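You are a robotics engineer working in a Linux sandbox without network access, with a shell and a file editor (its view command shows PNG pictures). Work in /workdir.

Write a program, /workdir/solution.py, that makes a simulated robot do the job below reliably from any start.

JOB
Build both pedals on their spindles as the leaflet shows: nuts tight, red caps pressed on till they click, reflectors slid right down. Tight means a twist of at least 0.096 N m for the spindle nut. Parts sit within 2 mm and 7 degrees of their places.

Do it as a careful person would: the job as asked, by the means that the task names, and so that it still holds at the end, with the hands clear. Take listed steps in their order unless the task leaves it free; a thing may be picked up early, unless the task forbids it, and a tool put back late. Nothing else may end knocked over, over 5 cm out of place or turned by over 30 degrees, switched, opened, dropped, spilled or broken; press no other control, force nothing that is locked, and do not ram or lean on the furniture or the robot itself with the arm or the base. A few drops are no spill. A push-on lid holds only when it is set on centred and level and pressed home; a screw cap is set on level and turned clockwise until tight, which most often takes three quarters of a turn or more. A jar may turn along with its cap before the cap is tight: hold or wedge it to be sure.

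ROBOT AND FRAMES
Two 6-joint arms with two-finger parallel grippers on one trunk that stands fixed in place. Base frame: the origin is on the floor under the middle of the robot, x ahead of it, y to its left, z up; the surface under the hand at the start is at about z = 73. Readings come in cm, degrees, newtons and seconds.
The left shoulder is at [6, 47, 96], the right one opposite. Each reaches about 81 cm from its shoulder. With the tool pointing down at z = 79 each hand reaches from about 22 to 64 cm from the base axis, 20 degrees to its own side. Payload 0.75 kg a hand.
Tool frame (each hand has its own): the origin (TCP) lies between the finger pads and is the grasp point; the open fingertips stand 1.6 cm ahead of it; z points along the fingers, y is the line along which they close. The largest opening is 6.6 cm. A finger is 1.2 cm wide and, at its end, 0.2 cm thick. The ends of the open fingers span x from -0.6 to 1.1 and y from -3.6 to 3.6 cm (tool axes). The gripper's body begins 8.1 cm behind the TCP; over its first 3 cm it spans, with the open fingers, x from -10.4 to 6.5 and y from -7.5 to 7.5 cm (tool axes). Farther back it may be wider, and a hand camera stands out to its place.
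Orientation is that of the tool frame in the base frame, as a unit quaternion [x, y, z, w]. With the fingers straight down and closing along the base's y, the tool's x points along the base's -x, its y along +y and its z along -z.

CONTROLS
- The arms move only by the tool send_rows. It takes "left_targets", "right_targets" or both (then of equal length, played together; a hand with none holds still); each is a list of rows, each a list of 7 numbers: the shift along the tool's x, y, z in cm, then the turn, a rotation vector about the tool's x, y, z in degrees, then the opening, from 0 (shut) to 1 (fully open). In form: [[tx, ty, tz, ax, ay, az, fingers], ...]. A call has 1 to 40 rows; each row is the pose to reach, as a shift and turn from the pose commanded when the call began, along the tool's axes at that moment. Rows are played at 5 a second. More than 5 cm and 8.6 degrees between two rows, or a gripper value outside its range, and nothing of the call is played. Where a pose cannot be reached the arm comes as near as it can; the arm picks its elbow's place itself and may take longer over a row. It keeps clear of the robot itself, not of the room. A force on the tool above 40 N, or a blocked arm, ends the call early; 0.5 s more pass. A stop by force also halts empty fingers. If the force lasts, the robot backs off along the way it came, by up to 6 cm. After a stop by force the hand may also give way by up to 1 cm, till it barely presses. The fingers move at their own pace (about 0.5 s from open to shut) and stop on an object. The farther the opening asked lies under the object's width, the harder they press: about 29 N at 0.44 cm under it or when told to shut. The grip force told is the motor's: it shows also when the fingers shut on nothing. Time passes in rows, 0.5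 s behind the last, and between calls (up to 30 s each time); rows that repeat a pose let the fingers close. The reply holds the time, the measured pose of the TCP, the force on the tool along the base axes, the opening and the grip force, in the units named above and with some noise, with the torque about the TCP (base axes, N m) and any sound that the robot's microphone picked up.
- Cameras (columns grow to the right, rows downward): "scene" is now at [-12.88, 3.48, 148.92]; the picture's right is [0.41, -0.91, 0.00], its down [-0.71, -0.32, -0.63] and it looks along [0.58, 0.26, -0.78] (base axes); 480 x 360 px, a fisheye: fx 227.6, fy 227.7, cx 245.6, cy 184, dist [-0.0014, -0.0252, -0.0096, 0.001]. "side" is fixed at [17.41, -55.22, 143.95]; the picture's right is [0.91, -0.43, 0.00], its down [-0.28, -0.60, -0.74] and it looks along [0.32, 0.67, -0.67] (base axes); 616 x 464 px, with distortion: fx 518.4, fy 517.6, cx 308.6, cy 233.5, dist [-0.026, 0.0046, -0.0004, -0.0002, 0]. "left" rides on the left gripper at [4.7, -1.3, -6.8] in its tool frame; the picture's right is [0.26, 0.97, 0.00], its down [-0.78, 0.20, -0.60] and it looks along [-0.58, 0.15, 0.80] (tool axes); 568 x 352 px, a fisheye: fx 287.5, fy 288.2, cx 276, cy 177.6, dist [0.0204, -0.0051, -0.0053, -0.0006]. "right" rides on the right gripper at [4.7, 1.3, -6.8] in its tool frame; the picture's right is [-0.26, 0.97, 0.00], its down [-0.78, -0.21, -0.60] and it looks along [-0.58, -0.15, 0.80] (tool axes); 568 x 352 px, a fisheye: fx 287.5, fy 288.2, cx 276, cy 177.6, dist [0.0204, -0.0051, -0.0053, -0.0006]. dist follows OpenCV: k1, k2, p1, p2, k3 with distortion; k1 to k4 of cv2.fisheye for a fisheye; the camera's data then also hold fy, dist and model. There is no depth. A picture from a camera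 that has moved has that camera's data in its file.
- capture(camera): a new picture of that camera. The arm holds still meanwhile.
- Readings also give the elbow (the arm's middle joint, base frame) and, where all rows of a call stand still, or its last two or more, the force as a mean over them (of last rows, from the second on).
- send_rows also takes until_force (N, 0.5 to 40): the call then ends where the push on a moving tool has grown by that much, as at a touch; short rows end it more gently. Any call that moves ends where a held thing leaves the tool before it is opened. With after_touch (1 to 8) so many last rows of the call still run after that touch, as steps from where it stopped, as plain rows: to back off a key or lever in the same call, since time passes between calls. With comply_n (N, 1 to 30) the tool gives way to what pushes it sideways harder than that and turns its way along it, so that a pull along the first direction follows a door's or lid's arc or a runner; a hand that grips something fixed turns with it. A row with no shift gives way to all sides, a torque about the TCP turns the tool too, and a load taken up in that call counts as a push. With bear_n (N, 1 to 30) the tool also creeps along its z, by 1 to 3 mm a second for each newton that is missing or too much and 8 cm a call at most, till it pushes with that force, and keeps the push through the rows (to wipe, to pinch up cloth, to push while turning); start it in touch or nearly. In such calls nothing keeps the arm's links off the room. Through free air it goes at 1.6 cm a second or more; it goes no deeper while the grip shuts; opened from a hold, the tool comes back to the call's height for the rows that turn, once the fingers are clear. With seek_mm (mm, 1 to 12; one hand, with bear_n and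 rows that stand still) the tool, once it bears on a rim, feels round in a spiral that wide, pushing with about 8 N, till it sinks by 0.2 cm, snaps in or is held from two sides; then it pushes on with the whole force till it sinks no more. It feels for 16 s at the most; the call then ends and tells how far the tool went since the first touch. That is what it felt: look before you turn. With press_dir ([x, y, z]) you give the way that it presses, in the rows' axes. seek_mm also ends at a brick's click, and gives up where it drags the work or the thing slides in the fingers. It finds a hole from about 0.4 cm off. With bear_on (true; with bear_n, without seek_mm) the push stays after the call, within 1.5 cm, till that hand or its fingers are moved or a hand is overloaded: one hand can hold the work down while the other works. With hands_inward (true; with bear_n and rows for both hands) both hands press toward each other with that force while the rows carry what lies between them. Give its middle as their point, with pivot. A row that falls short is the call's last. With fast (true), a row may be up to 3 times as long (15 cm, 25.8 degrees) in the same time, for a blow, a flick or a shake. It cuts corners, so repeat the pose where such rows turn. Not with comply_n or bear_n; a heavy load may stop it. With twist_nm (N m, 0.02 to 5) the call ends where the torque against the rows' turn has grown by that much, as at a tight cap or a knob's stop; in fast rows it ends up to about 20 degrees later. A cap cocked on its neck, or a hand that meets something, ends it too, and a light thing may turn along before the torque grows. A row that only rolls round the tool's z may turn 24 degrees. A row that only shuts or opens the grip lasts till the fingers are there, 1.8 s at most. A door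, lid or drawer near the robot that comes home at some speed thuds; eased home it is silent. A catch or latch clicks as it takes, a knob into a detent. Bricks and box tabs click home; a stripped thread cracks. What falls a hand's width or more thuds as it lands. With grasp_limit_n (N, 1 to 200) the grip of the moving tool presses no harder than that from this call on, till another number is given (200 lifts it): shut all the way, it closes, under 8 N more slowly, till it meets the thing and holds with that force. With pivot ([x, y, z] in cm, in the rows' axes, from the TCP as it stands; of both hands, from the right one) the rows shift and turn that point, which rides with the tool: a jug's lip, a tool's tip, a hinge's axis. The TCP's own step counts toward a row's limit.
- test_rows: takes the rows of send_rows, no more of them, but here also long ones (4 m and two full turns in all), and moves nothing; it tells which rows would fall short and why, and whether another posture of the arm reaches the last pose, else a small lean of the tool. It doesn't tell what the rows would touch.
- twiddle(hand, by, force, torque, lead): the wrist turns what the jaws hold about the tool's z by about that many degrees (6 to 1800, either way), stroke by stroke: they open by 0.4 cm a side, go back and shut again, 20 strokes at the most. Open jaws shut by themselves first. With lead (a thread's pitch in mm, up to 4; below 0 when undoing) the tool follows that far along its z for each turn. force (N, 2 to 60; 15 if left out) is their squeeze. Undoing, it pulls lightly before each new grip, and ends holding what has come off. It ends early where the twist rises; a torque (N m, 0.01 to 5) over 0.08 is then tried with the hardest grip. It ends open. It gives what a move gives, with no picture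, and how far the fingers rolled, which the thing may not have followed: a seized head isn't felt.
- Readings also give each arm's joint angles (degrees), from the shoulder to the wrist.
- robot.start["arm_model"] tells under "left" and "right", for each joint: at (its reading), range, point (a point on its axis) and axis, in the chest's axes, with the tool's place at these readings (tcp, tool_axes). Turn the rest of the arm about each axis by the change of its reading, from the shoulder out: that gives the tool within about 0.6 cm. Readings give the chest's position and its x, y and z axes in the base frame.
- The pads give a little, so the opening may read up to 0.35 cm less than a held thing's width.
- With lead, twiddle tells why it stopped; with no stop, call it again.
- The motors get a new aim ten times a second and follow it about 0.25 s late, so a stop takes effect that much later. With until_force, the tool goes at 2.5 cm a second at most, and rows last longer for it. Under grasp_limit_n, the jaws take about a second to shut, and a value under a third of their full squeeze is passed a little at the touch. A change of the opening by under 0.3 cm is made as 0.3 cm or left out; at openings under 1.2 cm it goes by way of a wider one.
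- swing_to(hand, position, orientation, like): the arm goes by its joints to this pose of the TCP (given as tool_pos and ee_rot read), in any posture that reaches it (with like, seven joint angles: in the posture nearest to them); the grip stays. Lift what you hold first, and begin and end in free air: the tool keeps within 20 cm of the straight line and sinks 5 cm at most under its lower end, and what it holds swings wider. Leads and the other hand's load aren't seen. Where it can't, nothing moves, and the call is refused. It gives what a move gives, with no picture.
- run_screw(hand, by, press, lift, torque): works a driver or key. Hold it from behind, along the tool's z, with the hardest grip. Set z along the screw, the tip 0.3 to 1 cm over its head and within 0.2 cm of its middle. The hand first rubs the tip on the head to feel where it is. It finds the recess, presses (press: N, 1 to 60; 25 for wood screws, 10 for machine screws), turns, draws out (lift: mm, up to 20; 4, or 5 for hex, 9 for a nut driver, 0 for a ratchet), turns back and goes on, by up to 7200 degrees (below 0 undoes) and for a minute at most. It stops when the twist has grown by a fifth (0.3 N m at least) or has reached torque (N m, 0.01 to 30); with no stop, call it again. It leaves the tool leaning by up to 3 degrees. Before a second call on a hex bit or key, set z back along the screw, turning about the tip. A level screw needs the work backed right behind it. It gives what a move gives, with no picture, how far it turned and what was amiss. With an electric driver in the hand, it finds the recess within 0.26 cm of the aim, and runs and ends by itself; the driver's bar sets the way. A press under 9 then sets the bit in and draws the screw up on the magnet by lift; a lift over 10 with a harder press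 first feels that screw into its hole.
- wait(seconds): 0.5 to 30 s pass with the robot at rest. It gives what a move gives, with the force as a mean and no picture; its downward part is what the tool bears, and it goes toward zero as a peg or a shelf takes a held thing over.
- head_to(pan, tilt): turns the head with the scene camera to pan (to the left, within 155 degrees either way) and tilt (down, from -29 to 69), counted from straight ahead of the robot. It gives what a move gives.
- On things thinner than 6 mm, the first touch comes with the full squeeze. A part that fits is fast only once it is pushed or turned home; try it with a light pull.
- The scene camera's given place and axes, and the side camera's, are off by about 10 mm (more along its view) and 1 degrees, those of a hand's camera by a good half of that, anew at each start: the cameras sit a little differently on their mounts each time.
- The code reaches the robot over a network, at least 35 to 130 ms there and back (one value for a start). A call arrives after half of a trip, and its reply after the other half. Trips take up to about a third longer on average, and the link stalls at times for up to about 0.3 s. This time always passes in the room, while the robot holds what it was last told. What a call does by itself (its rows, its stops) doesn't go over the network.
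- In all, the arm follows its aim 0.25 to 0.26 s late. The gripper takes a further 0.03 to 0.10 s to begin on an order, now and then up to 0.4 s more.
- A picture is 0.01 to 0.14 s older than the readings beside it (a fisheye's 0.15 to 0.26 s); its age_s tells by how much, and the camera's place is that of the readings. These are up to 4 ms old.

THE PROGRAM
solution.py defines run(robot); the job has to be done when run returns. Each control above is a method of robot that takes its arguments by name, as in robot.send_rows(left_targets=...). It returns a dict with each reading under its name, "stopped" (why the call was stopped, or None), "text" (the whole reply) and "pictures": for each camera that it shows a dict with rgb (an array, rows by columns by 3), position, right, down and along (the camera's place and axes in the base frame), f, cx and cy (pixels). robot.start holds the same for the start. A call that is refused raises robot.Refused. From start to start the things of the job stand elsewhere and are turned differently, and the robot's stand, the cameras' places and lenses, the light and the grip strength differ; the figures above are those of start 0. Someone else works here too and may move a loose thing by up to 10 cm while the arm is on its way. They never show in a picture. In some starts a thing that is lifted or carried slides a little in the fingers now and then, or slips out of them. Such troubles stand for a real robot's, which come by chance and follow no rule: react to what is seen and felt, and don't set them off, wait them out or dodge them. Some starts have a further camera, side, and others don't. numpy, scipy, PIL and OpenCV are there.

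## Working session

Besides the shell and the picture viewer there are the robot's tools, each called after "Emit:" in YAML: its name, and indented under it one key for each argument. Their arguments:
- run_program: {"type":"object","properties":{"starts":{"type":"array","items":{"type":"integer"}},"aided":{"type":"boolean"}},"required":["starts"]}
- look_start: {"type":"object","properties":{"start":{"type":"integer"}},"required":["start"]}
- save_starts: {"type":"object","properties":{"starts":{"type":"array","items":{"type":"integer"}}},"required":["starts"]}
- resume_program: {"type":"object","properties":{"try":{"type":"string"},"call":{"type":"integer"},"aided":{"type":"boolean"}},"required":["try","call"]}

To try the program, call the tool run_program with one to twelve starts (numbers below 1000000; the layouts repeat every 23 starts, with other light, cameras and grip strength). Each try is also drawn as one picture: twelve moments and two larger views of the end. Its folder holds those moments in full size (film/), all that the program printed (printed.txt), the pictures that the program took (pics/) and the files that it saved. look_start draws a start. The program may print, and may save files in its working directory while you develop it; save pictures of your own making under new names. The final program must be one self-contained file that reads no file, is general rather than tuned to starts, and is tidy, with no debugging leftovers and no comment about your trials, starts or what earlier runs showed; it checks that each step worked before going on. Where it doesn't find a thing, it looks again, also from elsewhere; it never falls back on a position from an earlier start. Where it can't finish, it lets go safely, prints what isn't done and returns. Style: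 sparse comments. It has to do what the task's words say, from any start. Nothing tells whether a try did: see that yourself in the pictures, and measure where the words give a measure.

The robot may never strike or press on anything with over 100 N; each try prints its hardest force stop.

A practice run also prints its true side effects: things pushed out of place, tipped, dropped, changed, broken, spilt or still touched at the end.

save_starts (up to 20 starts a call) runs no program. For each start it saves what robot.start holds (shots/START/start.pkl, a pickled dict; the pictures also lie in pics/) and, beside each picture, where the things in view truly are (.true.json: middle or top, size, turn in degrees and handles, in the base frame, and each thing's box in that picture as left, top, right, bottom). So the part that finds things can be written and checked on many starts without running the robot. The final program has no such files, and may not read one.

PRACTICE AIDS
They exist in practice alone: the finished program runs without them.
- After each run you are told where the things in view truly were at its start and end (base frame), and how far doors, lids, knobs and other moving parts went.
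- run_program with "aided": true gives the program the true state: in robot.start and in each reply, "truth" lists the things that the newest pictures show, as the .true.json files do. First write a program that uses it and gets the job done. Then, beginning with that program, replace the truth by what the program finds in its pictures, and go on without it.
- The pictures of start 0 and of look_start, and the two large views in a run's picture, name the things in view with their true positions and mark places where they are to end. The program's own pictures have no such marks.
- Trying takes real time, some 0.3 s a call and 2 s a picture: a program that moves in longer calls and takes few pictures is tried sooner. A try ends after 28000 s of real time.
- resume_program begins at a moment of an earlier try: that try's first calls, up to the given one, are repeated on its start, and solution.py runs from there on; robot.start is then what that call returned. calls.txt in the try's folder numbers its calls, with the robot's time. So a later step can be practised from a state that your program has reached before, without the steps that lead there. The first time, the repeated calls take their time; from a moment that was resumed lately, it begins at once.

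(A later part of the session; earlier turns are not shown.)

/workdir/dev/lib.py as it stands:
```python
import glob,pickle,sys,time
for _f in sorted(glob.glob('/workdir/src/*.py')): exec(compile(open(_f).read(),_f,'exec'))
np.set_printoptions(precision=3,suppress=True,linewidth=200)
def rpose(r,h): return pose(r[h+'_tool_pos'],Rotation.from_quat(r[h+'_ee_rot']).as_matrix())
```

```bash
cd /workdir && cat solution.py && cat dev/ex.py
```

```text
import sys; sys.path.insert(0,'/workdir/dev')
from ex import *
def run(robot):
    robot,b=setup(robot)
    for arm in b.arms:
        arm.sync(); s=-arm.side
        def P(p,daz,tilt,flip): p=np.multiply(p,[1,s,1]); return pose(p,aim(radial(arm,p)+daz*s,tilt,flip))
        go(arm,P((-14,-18,22),-25,25,True)); print('cal',b.calibrate(arm)); arm.opening=1
        for p,daz,tilt in (((-6,-15,19),20,35),((-2,-12,19),-20,40),((-16,-12,15),-20,5)):
            go(arm,P(p,daz,tilt,True)); look(b,arm,'survey')
        S=np.array([0,-s*SPINDLE_Y,0]); G=min((pose(S)@pinch(2.2,radial(arm,S)+d*s,tl,True)@pose((0,0,.5)) for d in range(-30,50,5) for tl in (30,34,38)),key=lambda G:effort(arm,[G@pose((0,0,-5))]+[pose((x,0,0))@G for x in (0,-5,-10,-15)])); print(heading(G[:3,2]),angle(G[:3,2],-EZ)); arm.opening=3.2/OPENING
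        A=G@pose((0,0,-5)); print('room',hand_clearance(G,3.2,b.things),effort(arm,[G,A,pose((-14,0,0))@G])); go(arm,up(A,8)); line(arm,A,2); look(b,arm,'pre'); line(arm,G,1); arm.settle(G,.1,tries=4); arm.jaws(0); log(b,arm,'spindle')
    b.steady.remove(b.holder); G=[a.tool() for a in b.arms]; want=np.array([-14.5,-b.O[1],0])
    for f in (.1,.2,.5,.8,1):
        both(b,[straight(a,a.tool(),pose(want*f)@M) for a,M in zip(b.arms,G)],.7); b.arms[1].play([b.arms[1].command]*2)
        b.arms[0].read(b.arms[1].reply); b.snap(b.arms[1]); print(f,[((a.tool()[:3,3]-M[:3,3]).round(1),a.force) for a,M in zip(b.arms,G)],htruth(b))
    b.holder.pose=pose(np.mean([(a.tool()[:3,3]-M[:3,3])*[1,1,0] for a,M in zip(b.arms,G)],0))
    for arm in b.arms:
        arm.rest(2); arm.jaws(3.2); line(arm,arm.tool()@pose((0,0,-5)),1.5); line(arm,up(arm.tool(),11),3)
        look(b,arm,'moved',[b.holder],(1,1,.01,.05,.05,5)); print(htruth(b))
    arm=b.arms[0]; p=np.array([-20,25,22]); go(arm,pose(p,aim(radial(arm,p)+25,10,True)))
    b.steady.append(b.holder); checkpoint(b,'moved')
# helpers for aided experiments
from lib import *
from pm import draw,sheet,wire,around
KIND={'pedal body':'body','pedal bearing':'bearing','spindle nut':'nut','dust cap':'cap','amber reflector':'reflector'}
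class Spy:
    def __init__(s,robot): s.r=robot; s.start=robot.start; s.Refused=robot.Refused; s.truth=robot.start.get('truth'); s.n=0
    def __getattr__(s,name):
        def f(**k):
            r=getattr(s.r,name)(**k); s.n+=1
            if 'truth' in r: s.truth=r['truth']
            t=r.get('text','')
            extra=[l for l in t.split('\n') if l and not l.startswith(('time','left_','right_','chest','head')) and 'joints allow' not in l]
            if extra and name!='capture': print('   #',s.n,name,extra)
            return r
        return f
def setup(robot):
    robot=Spy(robot); b=Bench(robot); tr=robot.start['truth']
    y0=np.mean([t['centre'][1] for t in tr if t['name']=='pedal bearing']); b.O=np.array([58.5,y0,74.2])
    for a in b.arms: a.board=b.O
    for t in tr:
        if t['name'] in KIND:
            k=KIND[t['name']]; R=rz(t['yaw'])@rx(t['tilt']); th=b.add(k,pose(np.array(t['centre'])-b.O-R[:,2]*HEIGHT[k]/2,R))
            if k in('bearing','reflector'): b.steady.append(th)
    return robot,b
def near(b,kind,p): return min((t for t in b.things if t.kind==kind),key=lambda t:norm(t.at-p))
def truth(b,kind,p):
    L=[t for t in b.robot.truth if KIND.get(t['name'])==kind]
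    if not L: return None
    t=min(L,key=lambda t:norm(np.array(t['centre'])-b.O-p)); return np.round(np.array(t['centre'])-b.O,2).tolist(),'yaw',t['yaw'],'tilt',t['tilt'],np.round(np.array(t['foot_top_z'])-74.2,2).tolist()
def radial(arm,p): return heading(np.asarray(p)+arm.board-arm.shoulder)
def go(arm,M,speed=4):
    q=arm.joints(M); assert q is not None,('unreachable',M[:3,3]); return arm.follow([q],speed)
def line(arm,M,speed=1.5,**k):
    A=arm.tool(); x=unstep(inv(A)@M); n=int(max(norm(x[:3])/1.5,norm(x[3:])/4))+1
    path=[arm.joints(A@step(x*s),0) for s in np.linspace(0,1,n+1)[1:]]; assert all(q is not None for q in path),'line unreachable'
    return arm.follow(path,speed,**k)
N=[0]
def show(b,v,extra=(),name=None,s=2):
    N[0]+=1; cv2.imwrite(f'v{N[0]:03d}_{name or ""}.png',draw(v,list(v.matches)+[m for t in extra for m in t.matches if m.view is v],s))
    pickle.dump((v.rgb.astype(np.uint8),v.pose,v.hidden,[(t.kind,t.pose) for t in b.things]),open(f'v{N[0]:03d}.pkl','wb'))
def reachable(arm,p,daz,flip=True,tilts=range(20,60),also=()):
    for tilt in tilts:
        R=aim(radial(arm,p)+daz,tilt,flip)
        if all(arm.joints(pose(np.add(p,d),R)) is not None for d in ((0,0,0),)+tuple(also)): return tilt
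def low(R): return min((R@[x,0,1.6])[2] for x in (-0.05,0.95))
def corner(R):
    c=min((R@[x,0,1.6] for x in (-0.05,0.95)),key=lambda v:v[2]); return c
def up(M,dz): return pose((0,0,dz))@M
def log(b,arm,tag):
    r=arm.reply; print(f'{b.robot.n:4} {tag:10}',arm.tool()[:3,3].round(2),'w',arm.width,r[arm.name+'_grip_force'],'F',np.round(r.get(arm.name+'_mean force',arm.force),1),'held',None if not arm.held else (arm.tool()@arm.grip)[:3,3].round(2))
def tiltof(t): return (t.axis[:2]/DEG).round(1)
def look(b,arm,name,things=(),spread=(.5,.5,.02,.1,.1,10)):
    g=arm.tool(); v=b.look(arm); d=arm.tool()[:3,3]-g[:3,3]; s=[]
    for t in things:
        p=t.at.copy(); s.append((t.kind,round(float(b.fit(t,[v],spread)),2),t.at.round(2),'moved',(t.at-p).round(2),'tilt',tiltof(t),round(float(heading(t.pose[:,0])),1)))
        if t is arm.held: arm.grip=inv(arm.tool())@t.pose
    print(f'{b.robot.n:4} LOOK',N[0]+1,name,'sup %.2f'%v.support,d.round(2),*[str(x).replace('array','') for x in s]); show(b,v,things,name); return v
def pick(b,arm,t,daz,tilt,z,width,flip=True,force=None):
    """z: height of the finger corner above the thing's foot"""
    def G():
        R=aim(radial(arm,t.at)+daz,tilt,flip); return pose(t.at+[0,0,z]-corner(R),R)
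    if t in b.steady: b.steady.remove(t)
    hz=max(arm.tool()[2,3],15); A=arm.tool(); A[2,3]=hz
    if arm.joints(A) is not None: line(arm,A,3)
    arm.opening=width/OPENING; B=G(); B[2,3]=max(15,B[2,3]+5)
    while arm.joints(B) is None: B[:2,3]-=unit((B[:3,3]+arm.board-arm.shoulder)[:2])
    go(arm,B); top=HEIGHT[t.kind]-z
    line(arm,up(G(),top+2.5),2); look(b,arm,'pre',[t]); line(arm,up(G(),0.6),1); look(b,arm,'pre2',[t]); print('settle',arm.settle(G(),0.07)); log(b,arm,'at')
    arm.jaws(0,grasp_limit_n=force or 200); log(b,arm,'shut'); arm.held=t; arm.grip=inv(arm.tool())@t.pose
    look(b,arm,'shut',[t],(.2,.2,.03,1,1,3))
def lower(b,arm,goal,z0,z1,stepz=0.25,tag='down'):
    """goal: pose of the held thing; lowers it from z0 to z1 above that"""
    for dz in np.linspace(z0,z1,int(abs(z0-z1)/stepz+.5)+1)[1:]:
        arm.follow([arm.joints(up(goal,dz)@inv(arm.grip),0)],1.5,load=np.zeros(6)); h=(arm.tool()@arm.grip)[:3,3]-goal[:3,3]
        print(f'   {tag} {dz:.2f}',h.round(2),arm.force,arm.width)
        if h[2]-dz>0.45: return False
    return True
def press(b,arm,F,point,n=3):
    arm.follow([arm.q+np.array([0,.05,.07,0,0,0])],1.5,load=arm.strain(np.array([0,0,-F]),point)); arm.play([arm.command]*n); log(b,arm,f'press{F}')
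    b.robot.fits=getattr(b.robot,'fits_',None); LOADS.append((arm.name,arm.q,arm.command,arm.reply[arm.name+'_mean force'],arm.reply[arm.name+'_moment'])); pickle.dump(LOADS,open('loads.pkl','wb'))
LOADS=[]
def release(b,arm,width,rise=3):
    arm.jaws(width); arm.held=None; line(arm,up(arm.tool(),rise),1.5)
def over(b,arm,p,daz):
    """pose for the held thing with its foot at p, upright, tool azimuth daz off radial"""
    t=arm.held; b.carry(); R=swing(t.axis,EZ)@t.pose[:3,:3]; z=(R@inv(arm.grip)[:3,:3])[:,2]
    return pose(p,rz(radial(arm,p)+daz-heading(z))@R)
def transit(b,arm,M,h):
    A=arm.tool(); A[2,3]=max(h,A[2,3])
    while arm.joints(A) is None: A[:2,3]-=.5*unit((A[:3,3]+arm.board-arm.shoulder)[:2])
    line(arm,A,2.5); B=M.copy(); B[2,3]=max(h,M[2,3])
    while arm.joints(B) is None: B[:2,3]-=.5*unit((B[:3,3]+arm.board-arm.shoulder)[:2])
    go(arm,B,3); line(arm,M,1.5)
def align(b,arm,goal,dz,spread,n=2):
    for i in range(n):
        look(b,arm,'align',[arm.held],spread); goal[:3,:3]=swing(goal[:3,2],EZ)@goal[:3,:3]
        print('settle',arm.settle(up(goal,dz)@inv(arm.grip),0.04),((arm.tool()@arm.grip)[:3,3]-goal[:3,3]).round(2))
def checkpoint(b,name):
    r=b.robot; b.robot=None
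    for a in b.arms: a.robot=None
    for t in b.things: t.matches=None
    pickle.dump((b,r.n,N[0]),open(f'/workdir/dev/ck_{name}.pkl','wb')); b.robot=r
    for a in b.arms: a.robot=r
    print('CHECKPOINT',name,'call',r.n)
def restore(robot,name):
    b,n,N[0]=pickle.load(open(f'/workdir/dev/ck_{name}.pkl','rb')); b.robot=robot=Spy(robot); robot.n=n
    for a in b.arms: a.robot=robot
    for t in b.things: t.model=MODELS[t.kind]
    return robot,b
def foot(arm): return (arm.tool()@arm.grip)[:3,3]
def sink(b,arm,goal,floor,off=(0,0),stepz=0.3,stalls=3,quiet=False):
    """lowers the held thing under a light push; returns the height above goal where it stays"""
    hist=[foot(arm)[2]-goal[2,3]]; L=[]
    while hist[-1]>floor:
        arm.nudge(pose((*off,hist[-1]-stepz))@goal@inv(arm.grip),arm.grip[:3,3],np.zeros(6)); h=foot(arm)-goal[:3,3]; hist.append(h[2]); L.append('(%d,%d,%d)'%tuple(np.round(h*100)))
        if len(hist)>stalls and hist[-1-stalls]-hist[-1]<0.07: break
    if not quiet: print(b.robot.n,'  sink',' '.join(L),arm.force)
    return hist[-1]
PAT=[(0,0),(0,0)]+[tuple(r*rz(a)[:2,0]) for r,a0 in ((.08,0),(.15,30)) for a in a0+np.array([0,180,60,240,120,300])]
def peck(b,arm,goal,floor,n=14,stepz=.3):
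    for off in PAT[:n]:
        h=sink(b,arm,goal,floor,off,stepz)
        if h<=floor: return True
        nxt=PAT[min(PAT.index(off)+1,len(PAT)-1)]
        arm.settle(pose((*nxt,h+.35))@goal@inv(arm.grip),.05,arm.grip[:3,3],.2,5)
    return False
def align(b,arm,goal,dz,spread,n=2):
    for i in range(n):
        look(b,arm,'align',[arm.held],spread); k=b.robot.n
        print('settle',arm.settle(up(goal,dz)@inv(arm.grip),0.05,arm.grip[:3,3],.2),b.robot.n-k,(foot(arm)-goal[:3,3]).round(2))
def choose(b,arm,t,zs,place,hover,open_w,tilts=range(30,52,3),flips=(True,),azs=None,place_az=None):
    best=(np.inf,)
    others=[o for o in b.things if o is not t]
    for tilt,flip in itertools.product(tilts,flips):
        r=radial(arm,t.at); o=[]
        for az in azs if azs is not None else r+np.arange(-60,61,5):
            M=pose(t.at)@pinch(zs,az,tilt,flip); o.append((effort(arm,[M,up(M,3)]),M))
        c1,G=best_clear(o,others,[open_w],[0,2])
        if G is None: continue
        r=radial(arm,place); o=[]
        for az in place_az if place_az is not None else r+np.arange(-60,61,5):
            M=pose(place)@pinch(zs,az,tilt,flip); o.append((effort(arm,[M,up(M,hover)]),M))
        c2,Pl=min(o,key=lambda o:o[0])
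        c=c1+1.5*c2+((tilt-36)/12)**2
        if c<best[0]: best=(c,tilt,flip,heading(G[:3,2])-radial(arm,t.at),heading(Pl[:3,2])-radial(arm,place))
    print('plan',np.round(best,1)); return best[1:]
def both(b,paths,speed=1.0,loads=None):
    cmds=[]
    for arm,path in zip(b.arms,paths):
        C=[arm.command]; last=arm.q
        for q in path:
            way=np.sign(q-last)*(np.abs(q-last)>[0.02,0.07,0.1,0.15,0.1,0.2]); C.append(q+arm.lead.mean(0)+way*np.diff(arm.lead,axis=0)[0]/2+(0 if loads is None else loads[len(cmds)])); last=q
        cmds.append(C)
    full=[[],[]]
    for i in range(len(cmds[0])-1):
        n=max(len(a.between(C[i],C[i+1],speed)) for a,C in zip(b.arms,cmds))
        for k in range(2): full[k]+=list(np.linspace(cmds[k][i],cmds[k][i+1],n+1)[1:])
    for f in range(0,len(full[0]),40):
        r=b.robot.send_rows(**{a.name+'_targets':[unstep(inv(a.fk(a.command))@a.fk(q)).tolist()+[float(a.opening)] for q in F[f:f+40]] for a,F in zip(b.arms,full)})
        for a,F in zip(b.arms,full): a.read(r); a.command=F[f:f+40][-1]
        assert not r['stopped'],r['stopped']
def htruth(b):
    L=[t for t in b.robot.truth if t['name']=='pedal holder']
    return L and (np.round(np.array(L[0]['centre'])-b.O,2).tolist(),L[0]['yaw']+90,L[0]['tilt'])
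```

```bash
cd /workdir && cat src/a_geom.py src/b_view.py src/c_shapes.py src/d_fingers.py src/e_parts.py
```

```text
"""Builds a pair of pedals on their spindles: bodies, bearings, nuts, caps, reflectors.

Lengths are in cm, angles in degrees. Poses are 4x4 matrices in the board's frame, whose origin
lies on the board under the middle of the spindle holder. The arms' readings are too coarse for
these fits, so each picture of a hand camera is matched against a model of the parts.
"""
import itertools

import cv2
import numpy as np
from scipy import ndimage
from scipy.spatial.transform import Rotation

DEG = np.pi / 180
EX, EY, EZ = np.eye(3)
HANDS = ("left", "right")


def rx(a):
    c, s = np.cos(a * DEG), np.sin(a * DEG)
    return np.array([[1, 0, 0], [0, c, -s], [0, s, c]])


def ry(a):
    c, s = np.cos(a * DEG), np.sin(a * DEG)
    return np.array([[c, 0, s], [0, 1, 0], [-s, 0, c]])


def rz(a):
    c, s = np.cos(a * DEG), np.sin(a * DEG)
    return np.array([[c, -s, 0], [s, c, 0], [0, 0, 1]])


def rot(vector):
    return cv2.Rodrigues(np.asarray(vector, float) * DEG)[0]


def rotvec(R):
    return Rotation.from_matrix(R).as_rotvec() / DEG


def pose(p=(0, 0, 0), R=None):
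    M = np.eye(4)
    M[:3, 3] = p
    if R is not None:
        M[:3, :3] = R
    return M


def inv(M):
    return pose(-M[:3, :3].T @ M[:3, 3], M[:3, :3].T)


def apply(M, points):
    return np.asarray(points, float) @ M[:3, :3].T + M[:3, 3]


def step(x):
    """The pose for a shift x[:3] and a rotation vector x[3:]."""
    return pose(x[:3], rot(x[3:]))


def unstep(M):
    return np.r_[M[:3, 3], rotvec(M[:3, :3])]


def norm(v):
    return np.linalg.norm(v, axis=-1)


def unit(v):
    return v / np.maximum(norm(v), 1e-12)[..., None]


def wrap(a, period=360):
    return (a + period / 2) % period - period / 2


def heading(v):
    return np.arctan2(v[1], v[0]) / DEG


def angle(a, b):
    return np.arccos(np.clip(unit(a) @ unit(b), -1, 1)) / DEG


def swing(a, b):
    """The shortest rotation that takes direction a to direction b."""
    axis = np.cross(a, b)
    if norm(axis) < 1e-9:
        axis = np.cross(a, EY if abs(a[1]) < 0.9 else EX)
    return rot(unit(axis) * angle(a, b))


def about(point, R):
    return pose(point - R @ point, R)


def aim(azimuth, tilt, flip):
    """Tool axes with level jaws, tilted from straight down; flip puts the camera on top."""
    return rz(azimuth) @ ry(180 - tilt) @ rz(180 if flip else 0)


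GAMMA = 2.2


class View:
    """One picture, with the lens model and the camera's pose."""

    def __init__(self, picture):
        self.rgb = picture["rgb"].astype(np.float32)
        self.f = np.array([picture["f"], picture.get("fy", picture["f"])])
        self.c = np.array([picture["cx"], picture["cy"]])
        self.k = np.asarray(picture.get("dist", np.zeros(4)))[:4]
        self.size = np.array(self.rgb.shape[1::-1])
        axes = np.array([picture["right"], picture["down"], picture["along"]]).T
        self.told = pose(picture["position"], Rotation.from_matrix(axes).as_matrix())
        self.pose = self.told
        self.light = (self.rgb / 255) ** GAMMA
        self.tone = tone(cv2.GaussianBlur(self.rgb, (0, 0), 0.8))
        self.hidden = np.zeros(self.rgb.shape[:2], bool)

    def _bend(self, t):
        t2 = t * t
        return 1 + t2 * (self.k[0] + t2 * (self.k[1] + t2 * (self.k[2] + t2 * self.k[3])))

    def pixels(self, X):
        r = np.maximum(np.hypot(X[..., 0], X[..., 1]), 1e-9)
        t = np.arctan2(r, X[..., 2])
        return X[..., :2] * (t * self._bend(np.minimum(t, 1.3)) / r)[..., None] * self.f + self.c

    def rays(self, uv):
        x = (np.asarray(uv, float) - self.c) / self.f
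        bent = np.maximum(norm(x), 1e-9)
        t = bent
        for _ in range(4):
            t = bent / self._bend(np.minimum(t, 1.3))
        return np.concatenate([x * (np.sin(t) / bent)[..., None], np.cos(t)[..., None]], -1)

    def project(self, points):
        return self.pixels(apply(inv(self.pose), points))

    def at_height(self, uv, z):
        d = self.rays(uv) @ self.pose[:3, :3].T
        return self.pose[:3, 3] + d * ((z - self.pose[2, 3]) / np.minimum(d[..., 2], -1e-3))[..., None]

    def shows(self, uv, margin=4):
        inside = np.all((uv >= margin) & (uv <= self.size - 1 - margin), -1)
        inside &= norm((uv - self.c) / self.f) < 1.04
        ij = np.clip(np.round(uv), 0, self.size - 1).astype(int)
        return inside & ~self.hidden[ij[..., 1], ij[..., 0]]

    def normals(self, X, tangent):
        """Pixels of edge points, the edge's normal there, and the pixels per cm along it."""
        uv = self.pixels(X)
        along = (self.pixels(X + 0.01 * tangent) - uv) / 0.01
        return uv, unit(along)[:, ::-1] * [-1, 1], norm(along)

    def slopes(self, X, normal):
        """How far an edge moves along its normal for each cm that its point moves."""
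        uv = self.pixels(X)
        return np.stack([np.sum((self.pixels(X + 0.001 * e) - uv) * normal, 1) for e in np.eye(3)], 1) / 0.001

    def profiles(self, image, uv, normal, offsets):
        line = uv[:, None] + offsets[..., None] * normal[:, None]
        side = normal[:, None, ::-1] * [1, -1]
        taps = [(line + s * side).astype(np.float32) for s in (-1.3, 0, 1.3)]
        return sum(cv2.remap(image, t, None, cv2.INTER_LINEAR, borderMode=cv2.BORDER_REPLICATE) for t in taps) / 3

    def edges(self, uv, normal, change, span):
        """Searches along each normal for the expected change of tone: offsets, and which were found."""
        offsets = np.arange(-span - 2, span + 3, dtype=float)
        size = norm(change)
        level = np.einsum("nkc,nc->nk", self.profiles(self.tone, uv, normal, offsets[None]), unit(change))
        rise = (level[:, 4:] - level[:, :-4]) / size[:, None]
        offsets = offsets[2:-2]
        peak = np.zeros(rise.shape, bool)
        peak[:, 1:-1] = (rise[:, 1:-1] >= rise[:, :-2]) & (rise[:, 1:-1] > rise[:, 2:])
        peak &= self.shows(uv[:, None] + offsets[:, None] * normal[:, None], 2)
        score = np.where(peak, np.minimum(rise, 0.6 + 0.1 * rise) * (1 - 0.5 * (offsets / span) ** 2), 0)
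        best = score.argmax(1)
        found = score.max(1) > 0.14
        at = offsets[best]
        taps = np.arange(-2.5, 2.6, 0.5)
        for _ in range(3):
            rgb = self.profiles(self.light, uv, normal, at[:, None] + taps)
            rise = np.einsum("nkc,nc->nk", np.diff(rgb, axis=1), unit(rgb[:, -2:].sum(1) - rgb[:, :2].sum(1)))
            weight = np.maximum(rise, 0) * np.hanning(len(taps) + 3)[2:-2] + 1e-9
            at = at + np.clip(1.5 * (weight @ (taps[1:] - 0.25)) / weight.sum(1), -1, 1)
        return at, found & (np.abs(at - offsets[best]) < 2.2)


def tone(rgb):
    """Two colour ratios and the brightness, on a log scale: light and shade change them little."""
    r, g, b = np.moveaxis(np.log(np.asarray(rgb, np.float32) + 14), -1, 0)
    return np.stack([1.5 * (r - g), g - b, 0.5 * g], -1)


def robust(residual, scale):
    return 1 / (1 + (residual / scale) ** 2) ** 2


COLOURS = {
    "table": (160, 160, 145), "wood": (222, 175, 112), "green": (85, 122, 103), "paper": (238, 230, 212),
    "peg": (135, 95, 52), "black": (40, 38, 36), "grey": (62, 60, 58), "bore": (14, 13, 12),
    "steel": (140, 133, 122), "blue": (72, 92, 150), "brass": (190, 138, 42), "red": (165, 28, 26),
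    "amber": (205, 100, 16), "slate": (48, 52, 40), "rim": (130, 95, 50), "shine": (205, 200, 195), "none": (0, 0, 0),
}
STUFF = {name: i for i, name in enumerate(COLOURS)}
TONES = tone(list(COLOURS.values()))
TABLE = -1.2


class Shape:
    """A box or an upright cylinder. Its top may look different, also in rings: (radius, stuff)."""

    def __init__(self, centre, half, is_round, stuff, top=None, rings=(), traced=True):
        self.centre, self.half, self.round = np.array(centre, float), np.array(half, float), is_round
        self.stuff, self.top, self.rings, self.traced = STUFF[stuff], STUFF[top or stuff], rings, traced

    def outline(self):
        """Points on the edges in units of the half sizes, their tangents and their spacing."""
        parts = []
        if self.round:
            circles = [(1, 1), (1, -1)] + [(r / self.half[0], 1) for r, _ in self.rings]
            for r, z in circles:
                n = int(12 + 50 * r * self.half[0])
                a = np.arange(n) * 2 * np.pi / n
                parts.append(np.c_[r * np.cos(a), r * np.sin(a), np.full(n, z), -np.sin(a), np.cos(a), 0 * a,
                                   np.full(n, 2 * np.pi * r * self.half[0] / n)])
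            return np.vstack(parts)
        for axis, s1, s2 in itertools.product(range(3), (-1, 1), (-1, 1)):
            n = int(min(2 * self.half[axis] / 0.12, 12 + 2 * self.half[axis] / 0.3)) + 1
            row = np.zeros((n, 7))
            row[:, axis] = (np.arange(n) + 0.5) / n * 2 - 1
            row[:, (axis + 1) % 3], row[:, (axis + 2) % 3] = s1, s2
            row[:, 3 + axis], row[:, 6] = 1, 2 * self.half[axis] / n
            parts.append(row)
        return np.vstack(parts)

    def flanks(self, eye):
        """The two lines along which a cylinder's side is seen edge-on."""
        d = eye[:2] - self.centre[:2]
        if not self.round or norm(d) <= self.half[0] * 1.05:
            return np.zeros((0, 7))
        n = int(2 * self.half[2] / 0.12) + 1
        a = np.repeat(heading(d) * DEG + np.arccos(self.half[0] / norm(d)) * np.array([-1, 1]), n)
        z = np.tile((np.arange(n) + 0.5) / n * 2 - 1, 2)
        return np.c_[np.cos(a), np.sin(a), z, 0 * a, 0 * a, 1 + 0 * a, 0 * a + 2 * self.half[2] / n]

    def hit(self, eye, rays):
        """Distance along each ray to this shape (inf for a miss) and the stuff met there."""
        o = eye - self.centre
        d = np.where(np.abs(rays) < 1e-9, 1e-9, rays)
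        t1, t2 = (-self.half - o) / d, (self.half - o) / d
        near, far = np.minimum(t1, t2), np.maximum(t1, t2)
        if self.round:
            a = d[:, 0] ** 2 + d[:, 1] ** 2
            b = (d[:, :2] @ o[:2]) / a
            root = b * b - (o[:2] @ o[:2] - self.half[0] ** 2) / a
            width = np.where(root > 0, np.sqrt(np.abs(root)), -np.inf)
            near[:, 0] = near[:, 1] = -b - width
            far[:, 0] = far[:, 1] = -b + width
        t = near.max(1)
        t = np.where((t < far.min(1)) & (t > 0), t, np.inf)
        stuff = np.full(len(t), self.stuff)
        if o[2] > self.half[2]:
            on_top = near[:, 2] >= near[:, :2].max(1)
            stuff[on_top] = self.top
            for r, name in self.rings:
                stuff[on_top & (norm(o[:2] + near[:, 2:] * d[:, :2]) < r)] = STUFF[name]
        return t, stuff

    def distance(self, points):
        q = np.abs(points - self.centre)
        q = np.stack([norm(q[..., :2]) - self.half[0], q[..., 2] - self.half[2]], -1) if self.round else q - self.half
        return norm(np.maximum(q, 0)) + np.minimum(q.max(-1), 0)


def box(xs, ys, zs, stuff, **looks):
    spans = np.array([xs, ys, zs], float)
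    return Shape(spans.mean(1), np.abs(spans[:, 1] - spans[:, 0]) / 2, False, stuff, **looks)


def cylinder(x, y, radius, zs, stuff, **looks):
    return Shape((x, y, np.mean(zs)), (radius, radius, (zs[1] - zs[0]) / 2), True, stuff, **looks)


class Model:
    def __init__(self, shapes):
        self.shapes = shapes
        self.outlines = [s.outline() if s.traced else np.zeros((0, 7)) for s in shapes]
        self.centres = np.array([s.centre for s in shapes])
        self.halves = np.array([s.half for s in shapes])
        self.radius = np.max(norm(self.centres) + norm(self.halves))

    def edge_points(self, eye):
        rows = [np.vstack([o, s.flanks(eye)]) if s.traced else o for s, o in zip(self.shapes, self.outlines)]
        owner = np.repeat(np.arange(len(rows)), [len(r) for r in rows])
        rows = np.vstack(rows)
        return self.centres[owner] + rows[:, :3] * self.halves[owner], rows[:, 3:6], rows[:, 6], owner

    def distance(self, points):
        return np.min([s.distance(points) for s in self.shapes], 0)


class Thing:
    def __init__(self, kind, model, M):
        self.kind, self.model, self.pose = kind, model, M

    @property
    def at(self):
        return self.pose[:3, 3]

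    @property
    def axis(self):
        return self.pose[:3, 2]


def cast(things, eye, rays):
    """Distance to the first thing on each ray, its stuff and its index; the table lies behind all."""
    depth = (TABLE - eye[2]) / np.minimum(rays[:, 2], -1e-3)
    stuff, which = np.zeros(len(rays), int), np.full(len(rays), -1)
    for i, thing in enumerate(things):
        o, d = apply(inv(thing.pose), eye), rays @ thing.pose[:3, :3]
        to = thing.model.centres - o
        close = (d @ to.T) ** 2 > np.sum(to * to, 1) - np.sum(thing.model.halves ** 2, 1)
        for shape, mask in zip(thing.model.shapes, close.T):
            rows = np.flatnonzero(mask)
            if len(rows):
                t, s = shape.hit(o, d[rows])
                first = t < depth[rows]
                rows = rows[first]
                depth[rows], stuff[rows], which[rows] = t[first], s[first], i
    return depth, stuff, which


def visible_edges(view, thing, things, gap):
    """The thing's edge points that part two stuffs in this view, with the change of tone across them."""
    eye, R = view.pose[:3, 3], view.pose[:3, :3]
    points, tangents, spacing, owner = thing.model.edge_points(apply(inv(thing.pose), eye))
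    M = inv(view.pose) @ thing.pose
    X = apply(M, points)
    uv, normal, scale = view.normals(X, tangents @ M[:3, :3].T)
    count = np.floor(np.cumsum(np.minimum(spacing * scale / gap, 1)))
    keep = np.flatnonzero((np.diff(count, prepend=0) > 0) & view.shows(uv) & (scale * norm(X) > 60))
    X, uv, normal = X[keep], uv[keep], normal[keep]
    probes = uv + np.array([-2.2, -0.15, 0.15, 2.2])[:, None, None] * normal
    depth, stuff, _ = cast(things, eye, view.rays(probes.reshape(-1, 2)) @ R.T)
    depth, stuff = depth.reshape(4, -1), stuff.reshape(4, -1)
    good = (stuff[1] != stuff[2]) & (stuff[0] == stuff[1]) & (stuff[2] == stuff[3])
    good &= np.all(stuff != STUFF["none"], 0) & (np.abs(depth[1:3].min(0) - norm(X)) < 0.1 + 0.012 * norm(X))
    return points[keep][good], tangents[keep][good], (TONES[stuff[2]] - TONES[stuff[1]])[good], owner[keep][good]


class Match:
    """Edge points of one thing and where a view shows them."""

    def __init__(self, view, thing, things, gap=4):
        self.view, self.thing = view, thing
        self.points, self.tangents, self.change, self.owner = visible_edges(view, thing, things, gap)
        self.found = np.zeros(len(self.points), bool)
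        self.uv = self.normal = np.zeros((len(self.points), 2))

    def search(self, span):
        if len(self.points):
            M = inv(self.view.pose) @ self.thing.pose
            uv, self.normal, _ = self.view.normals(apply(M, self.points), self.tangents @ M[:3, :3].T)
            offset, self.found = self.view.edges(uv, self.normal, self.change, span)
            self.uv = uv + offset[:, None] * self.normal
        return self

    def misses(self):
        X = apply(inv(self.view.pose) @ self.thing.pose, self.points[self.found])
        return np.sum((self.uv[self.found] - self.view.pixels(X)) * self.normal[self.found], 1)

    def camera_slopes(self):
        X = apply(inv(self.view.pose) @ self.thing.pose, self.points[self.found])
        g = self.view.slopes(X, self.normal[self.found])
        return -np.c_[g, np.cross(X, g) * DEG]

    def thing_slopes(self):
        M = inv(self.view.pose) @ self.thing.pose
        g = self.view.slopes(apply(M, self.points[self.found]), self.normal[self.found]) @ M[:3, :3]
        return np.c_[g, np.cross(self.points[self.found], g) * DEG]

    def agreeing(self, within=1.2):
        return int(np.sum(np.abs(self.misses()) < within))


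# Outline of the +y finger with shut jaws, in tool axes: back of the finger, its tip and its far edge.
FINGER_EDGES = np.array([[[0.944, 0.243, 1.543], [1.685, 1.892, -2.2]],
                         [[0.75, 0.0, 1.6], [0.1, 0.0, 1.6]],
                         [[-0.114, 0.01, 1.4], [-2.106, 0.569, -4.014]]])
FINGER_INWARD = np.array([[0.1, -0.3, -0.5], [0, 0.1, -0.5], [0.3, 0.3, 0]])
FINGER_LUMPS = [np.array(lump) for lump in (
    [[0.95, 0, 1.6], [0.95, 0.22, 1.6], [-0.05, 0, 1.6], [-0.05, 0.22, 1.6], [1.95, 0.5, -3.6], [1.95, 2.5, -3.6],
     [-3.1, 0.85, -6.7], [-3.1, 3.0, -6.7]],
    [[x, y, z] for x, z in ((1.9, -3.5), (2.55, -4.3), (2.6, -5.0), (1.9, -6.6), (-3.1, -6.6)) for y in (0.6, 3.1)])]


def finger_mask(view, mount, width):
    mask = np.zeros(view.hidden.shape, np.uint8)
    share = np.linspace(0, 1, 7)[:, None, None, None]
    for side, lump in itertools.product((1, -1), FINGER_LUMPS):
        corners = apply(inv(mount), (lump + [0, width / 2, 0]) * [1, side, 1])
        uv = view.pixels(corners[:, None] * share + corners[None] * (1 - share)).reshape(-1, 2)
        cv2.fillConvexPoly(mask, cv2.convexHull(np.round(uv).astype(np.int32)), 1)
    return cv2.dilate(mask, np.ones((5, 5), np.uint8)) > 0


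def finger_edges(view, mount, width):
    rows = []
    for side in (1, -1):
        for (a, b), inward, n in zip(FINGER_EDGES, FINGER_INWARD, (24, 6, 30)):
            if n == 24 or side * mount[1, 3] < width / 2 - 0.1:
                points = a + (b - a) * np.linspace(0.03, 1, n)[:, None] + [0, width / 2, 0]
                rows.append(np.stack([points, np.tile(unit(b - a), (n, 1)), np.tile(inward, (n, 1))], 1) * [1, side, 1])
    rows, M = np.vstack(rows), inv(mount)
    X = apply(M, rows[:, 0])
    uv, normal, _ = view.normals(X, rows[:, 1] @ M[:3, :3].T)
    inward = view.pixels(apply(M, rows[:, 0] + 0.1 * rows[:, 2])) - uv
    return X, uv, normal * np.sign(np.sum(inward * normal, 1))[:, None]


def fit_mount(shots, told):
    """The camera's true place on the tool, from the fingers' outlines in (view, width) pairs."""
    def contrast(mount):
        _, uv, normal = finger_edges(shots[0][0], mount, shots[0][1])
        across = (uv[:, None] + normal[:, None] * np.array([[-4], [4]])).astype(np.float32)
        level = cv2.remap(light, across, None, cv2.INTER_LINEAR, borderMode=cv2.BORDER_REPLICATE)
        return np.minimum(level[:, 0] - level[:, 1], 0.5).sum()

    light = cv2.GaussianBlur(shots[0][0].tone[..., 2], (0, 0), 3)
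    grid = itertools.product(np.arange(-1.4, 1.5, 0.2), np.arange(-1.2, 1.3, 0.2), np.arange(-2.1, 2.2, 0.3))
    mount = max((pose(shift) @ told for shift in grid), key=contrast)
    prior = np.diag(4 / np.array([0.8, 0.8, 0.8, 0.6, 0.6, 0.6]) ** 2)
    for span in (14, 10, 8, 6, 4, 4, 3, 3):
        slopes, misses = [], []
        for view, width in shots:
            X, uv, normal = finger_edges(view, mount, width)
            offset, found = view.edges(uv, normal, np.tile([0, 0, -0.6], (len(uv), 1)), span)
            g = view.slopes(X[found], normal[found])
            slopes.append(-np.c_[g, np.cross(X[found], g) * DEG])
            misses.append(offset[found])
        x, left = solve(np.vstack(slopes), np.concatenate(misses), prior, unstep(inv(told) @ mount), span)
        mount = mount @ step(x)
    return mount, np.mean(np.abs(left) < 0.7)


def solve(J, misses, prior, offset, span):
    """A robust least-squares step; offset is how far the estimate lies from the prior's middle."""
    x = np.zeros(J.shape[1])
    for scale in np.geomspace(2 * span, max(1.2, span / 3), 6):
        w = robust(misses - J @ x, scale)
        x = np.linalg.solve(J.T @ (J * w[:, None]) + prior, J.T @ (w * misses) - prior @ offset)
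    return x, misses - J @ x


SPINDLE_Y, SEAT, TIP = 6.2, 2.6, 10.8
HEIGHT = {"body": 7.0, "bearing": 0.6, "nut": 0.9, "cap": 2.2, "reflector": 5.6}
RADIUS = {"body": 1.25, "bearing": 0.95, "nut": 0.88, "cap": 1.3}
BOARD = box((-17.5, 13.5), (-40, 40), (TABLE, 0), "rim", top="wood")
SLOT_X = 3.93


def jig_model():
    shapes = [BOARD, box((-16.98, -15.31), (-4.5, 4.5), (0, 0.02), "paper"),
              box((15, 34), (-24, 24), (TABLE, 0.5), "none", traced=False),
              box((19, 34), (-24, 24), (0.5, 9), "none", traced=False),
              box((24, 34), (-24, 24), (9, 26), "none", traced=False)]
    for s in (1, -1):
        shapes += [cylinder(7.55, s * 21.54, 0.55, (0, 2.1), "peg"), cylinder(-3, s * 16.5, 0.71, (0, 0.8), "peg")]
        shapes += [box((-5.31, -2.69), (s * y - 0.885, s * y + 0.885), (0, 1.37), "peg") for y in (24.5, 30)]
    return Model(shapes)


def holder_model():
    shapes = [box((-4.51, 4.51), (-10.46, 10.46), (0, 1.4), "slate", top="green")]
    for s in (1, -1):
        shapes += [cylinder(0, s * SPINDLE_Y, 0.895, (1.4, SEAT), "steel"),
                   cylinder(0, s * SPINDLE_Y, 0.55, (SEAT, 5), "none", traced=False),
                   cylinder(0, s * SPINDLE_Y, 0.44, (5, 9.7), "none", traced=False),
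                   cylinder(0, s * SPINDLE_Y, 0.385, (9.7, TIP), "steel")]
    return Model(shapes)


def body_model():
    shapes = [cylinder(0, 0, 1.25, (0, 6.45), "black"), cylinder(0, 0, 1.11, (6.45, 7), "black")]
    for s in (1, -1):
        shapes += [box((s, s * 3.25), (-0.8, 0.8), zs, "black") for zs in ((5.4, 6.1), (0.32, 1.12))]
        shapes += [box((s * 3.25, s * 3.62), (-1.145, 1.145), (0.3, 6.1), "black"),
                   box((s * 3.62, s * 4.35), (-1.145, 1.145), (0.3, 0.6), "black")]
        shapes += [box((s * 3.62, s * 4.35), (t * 0.69, t * 1.145), (0.3, 6.1), "black") for t in (1, -1)]
    return Model(shapes)


MODELS = {
    "jig": jig_model(),
    "holder": holder_model(),
    "body": body_model(),
    "bearing": Model([cylinder(0, 0, 0.92, (0, 0.6), "none", top="shine",
                               rings=((0.83, "blue"), (0.58, "shine"), (0.42, "none")))]),
    "nut": Model([cylinder(0, 0, 0.88, (0, 0.85), "brass", rings=((0.45, "none"),))]),
    "cap": Model([cylinder(0, 0, 1.3, (0, 2.02), "red")]),
    "reflector": Model([box((-0.265, 0.265), (-0.665, 0.665), (0, 5.6), "amber")]),
}
```

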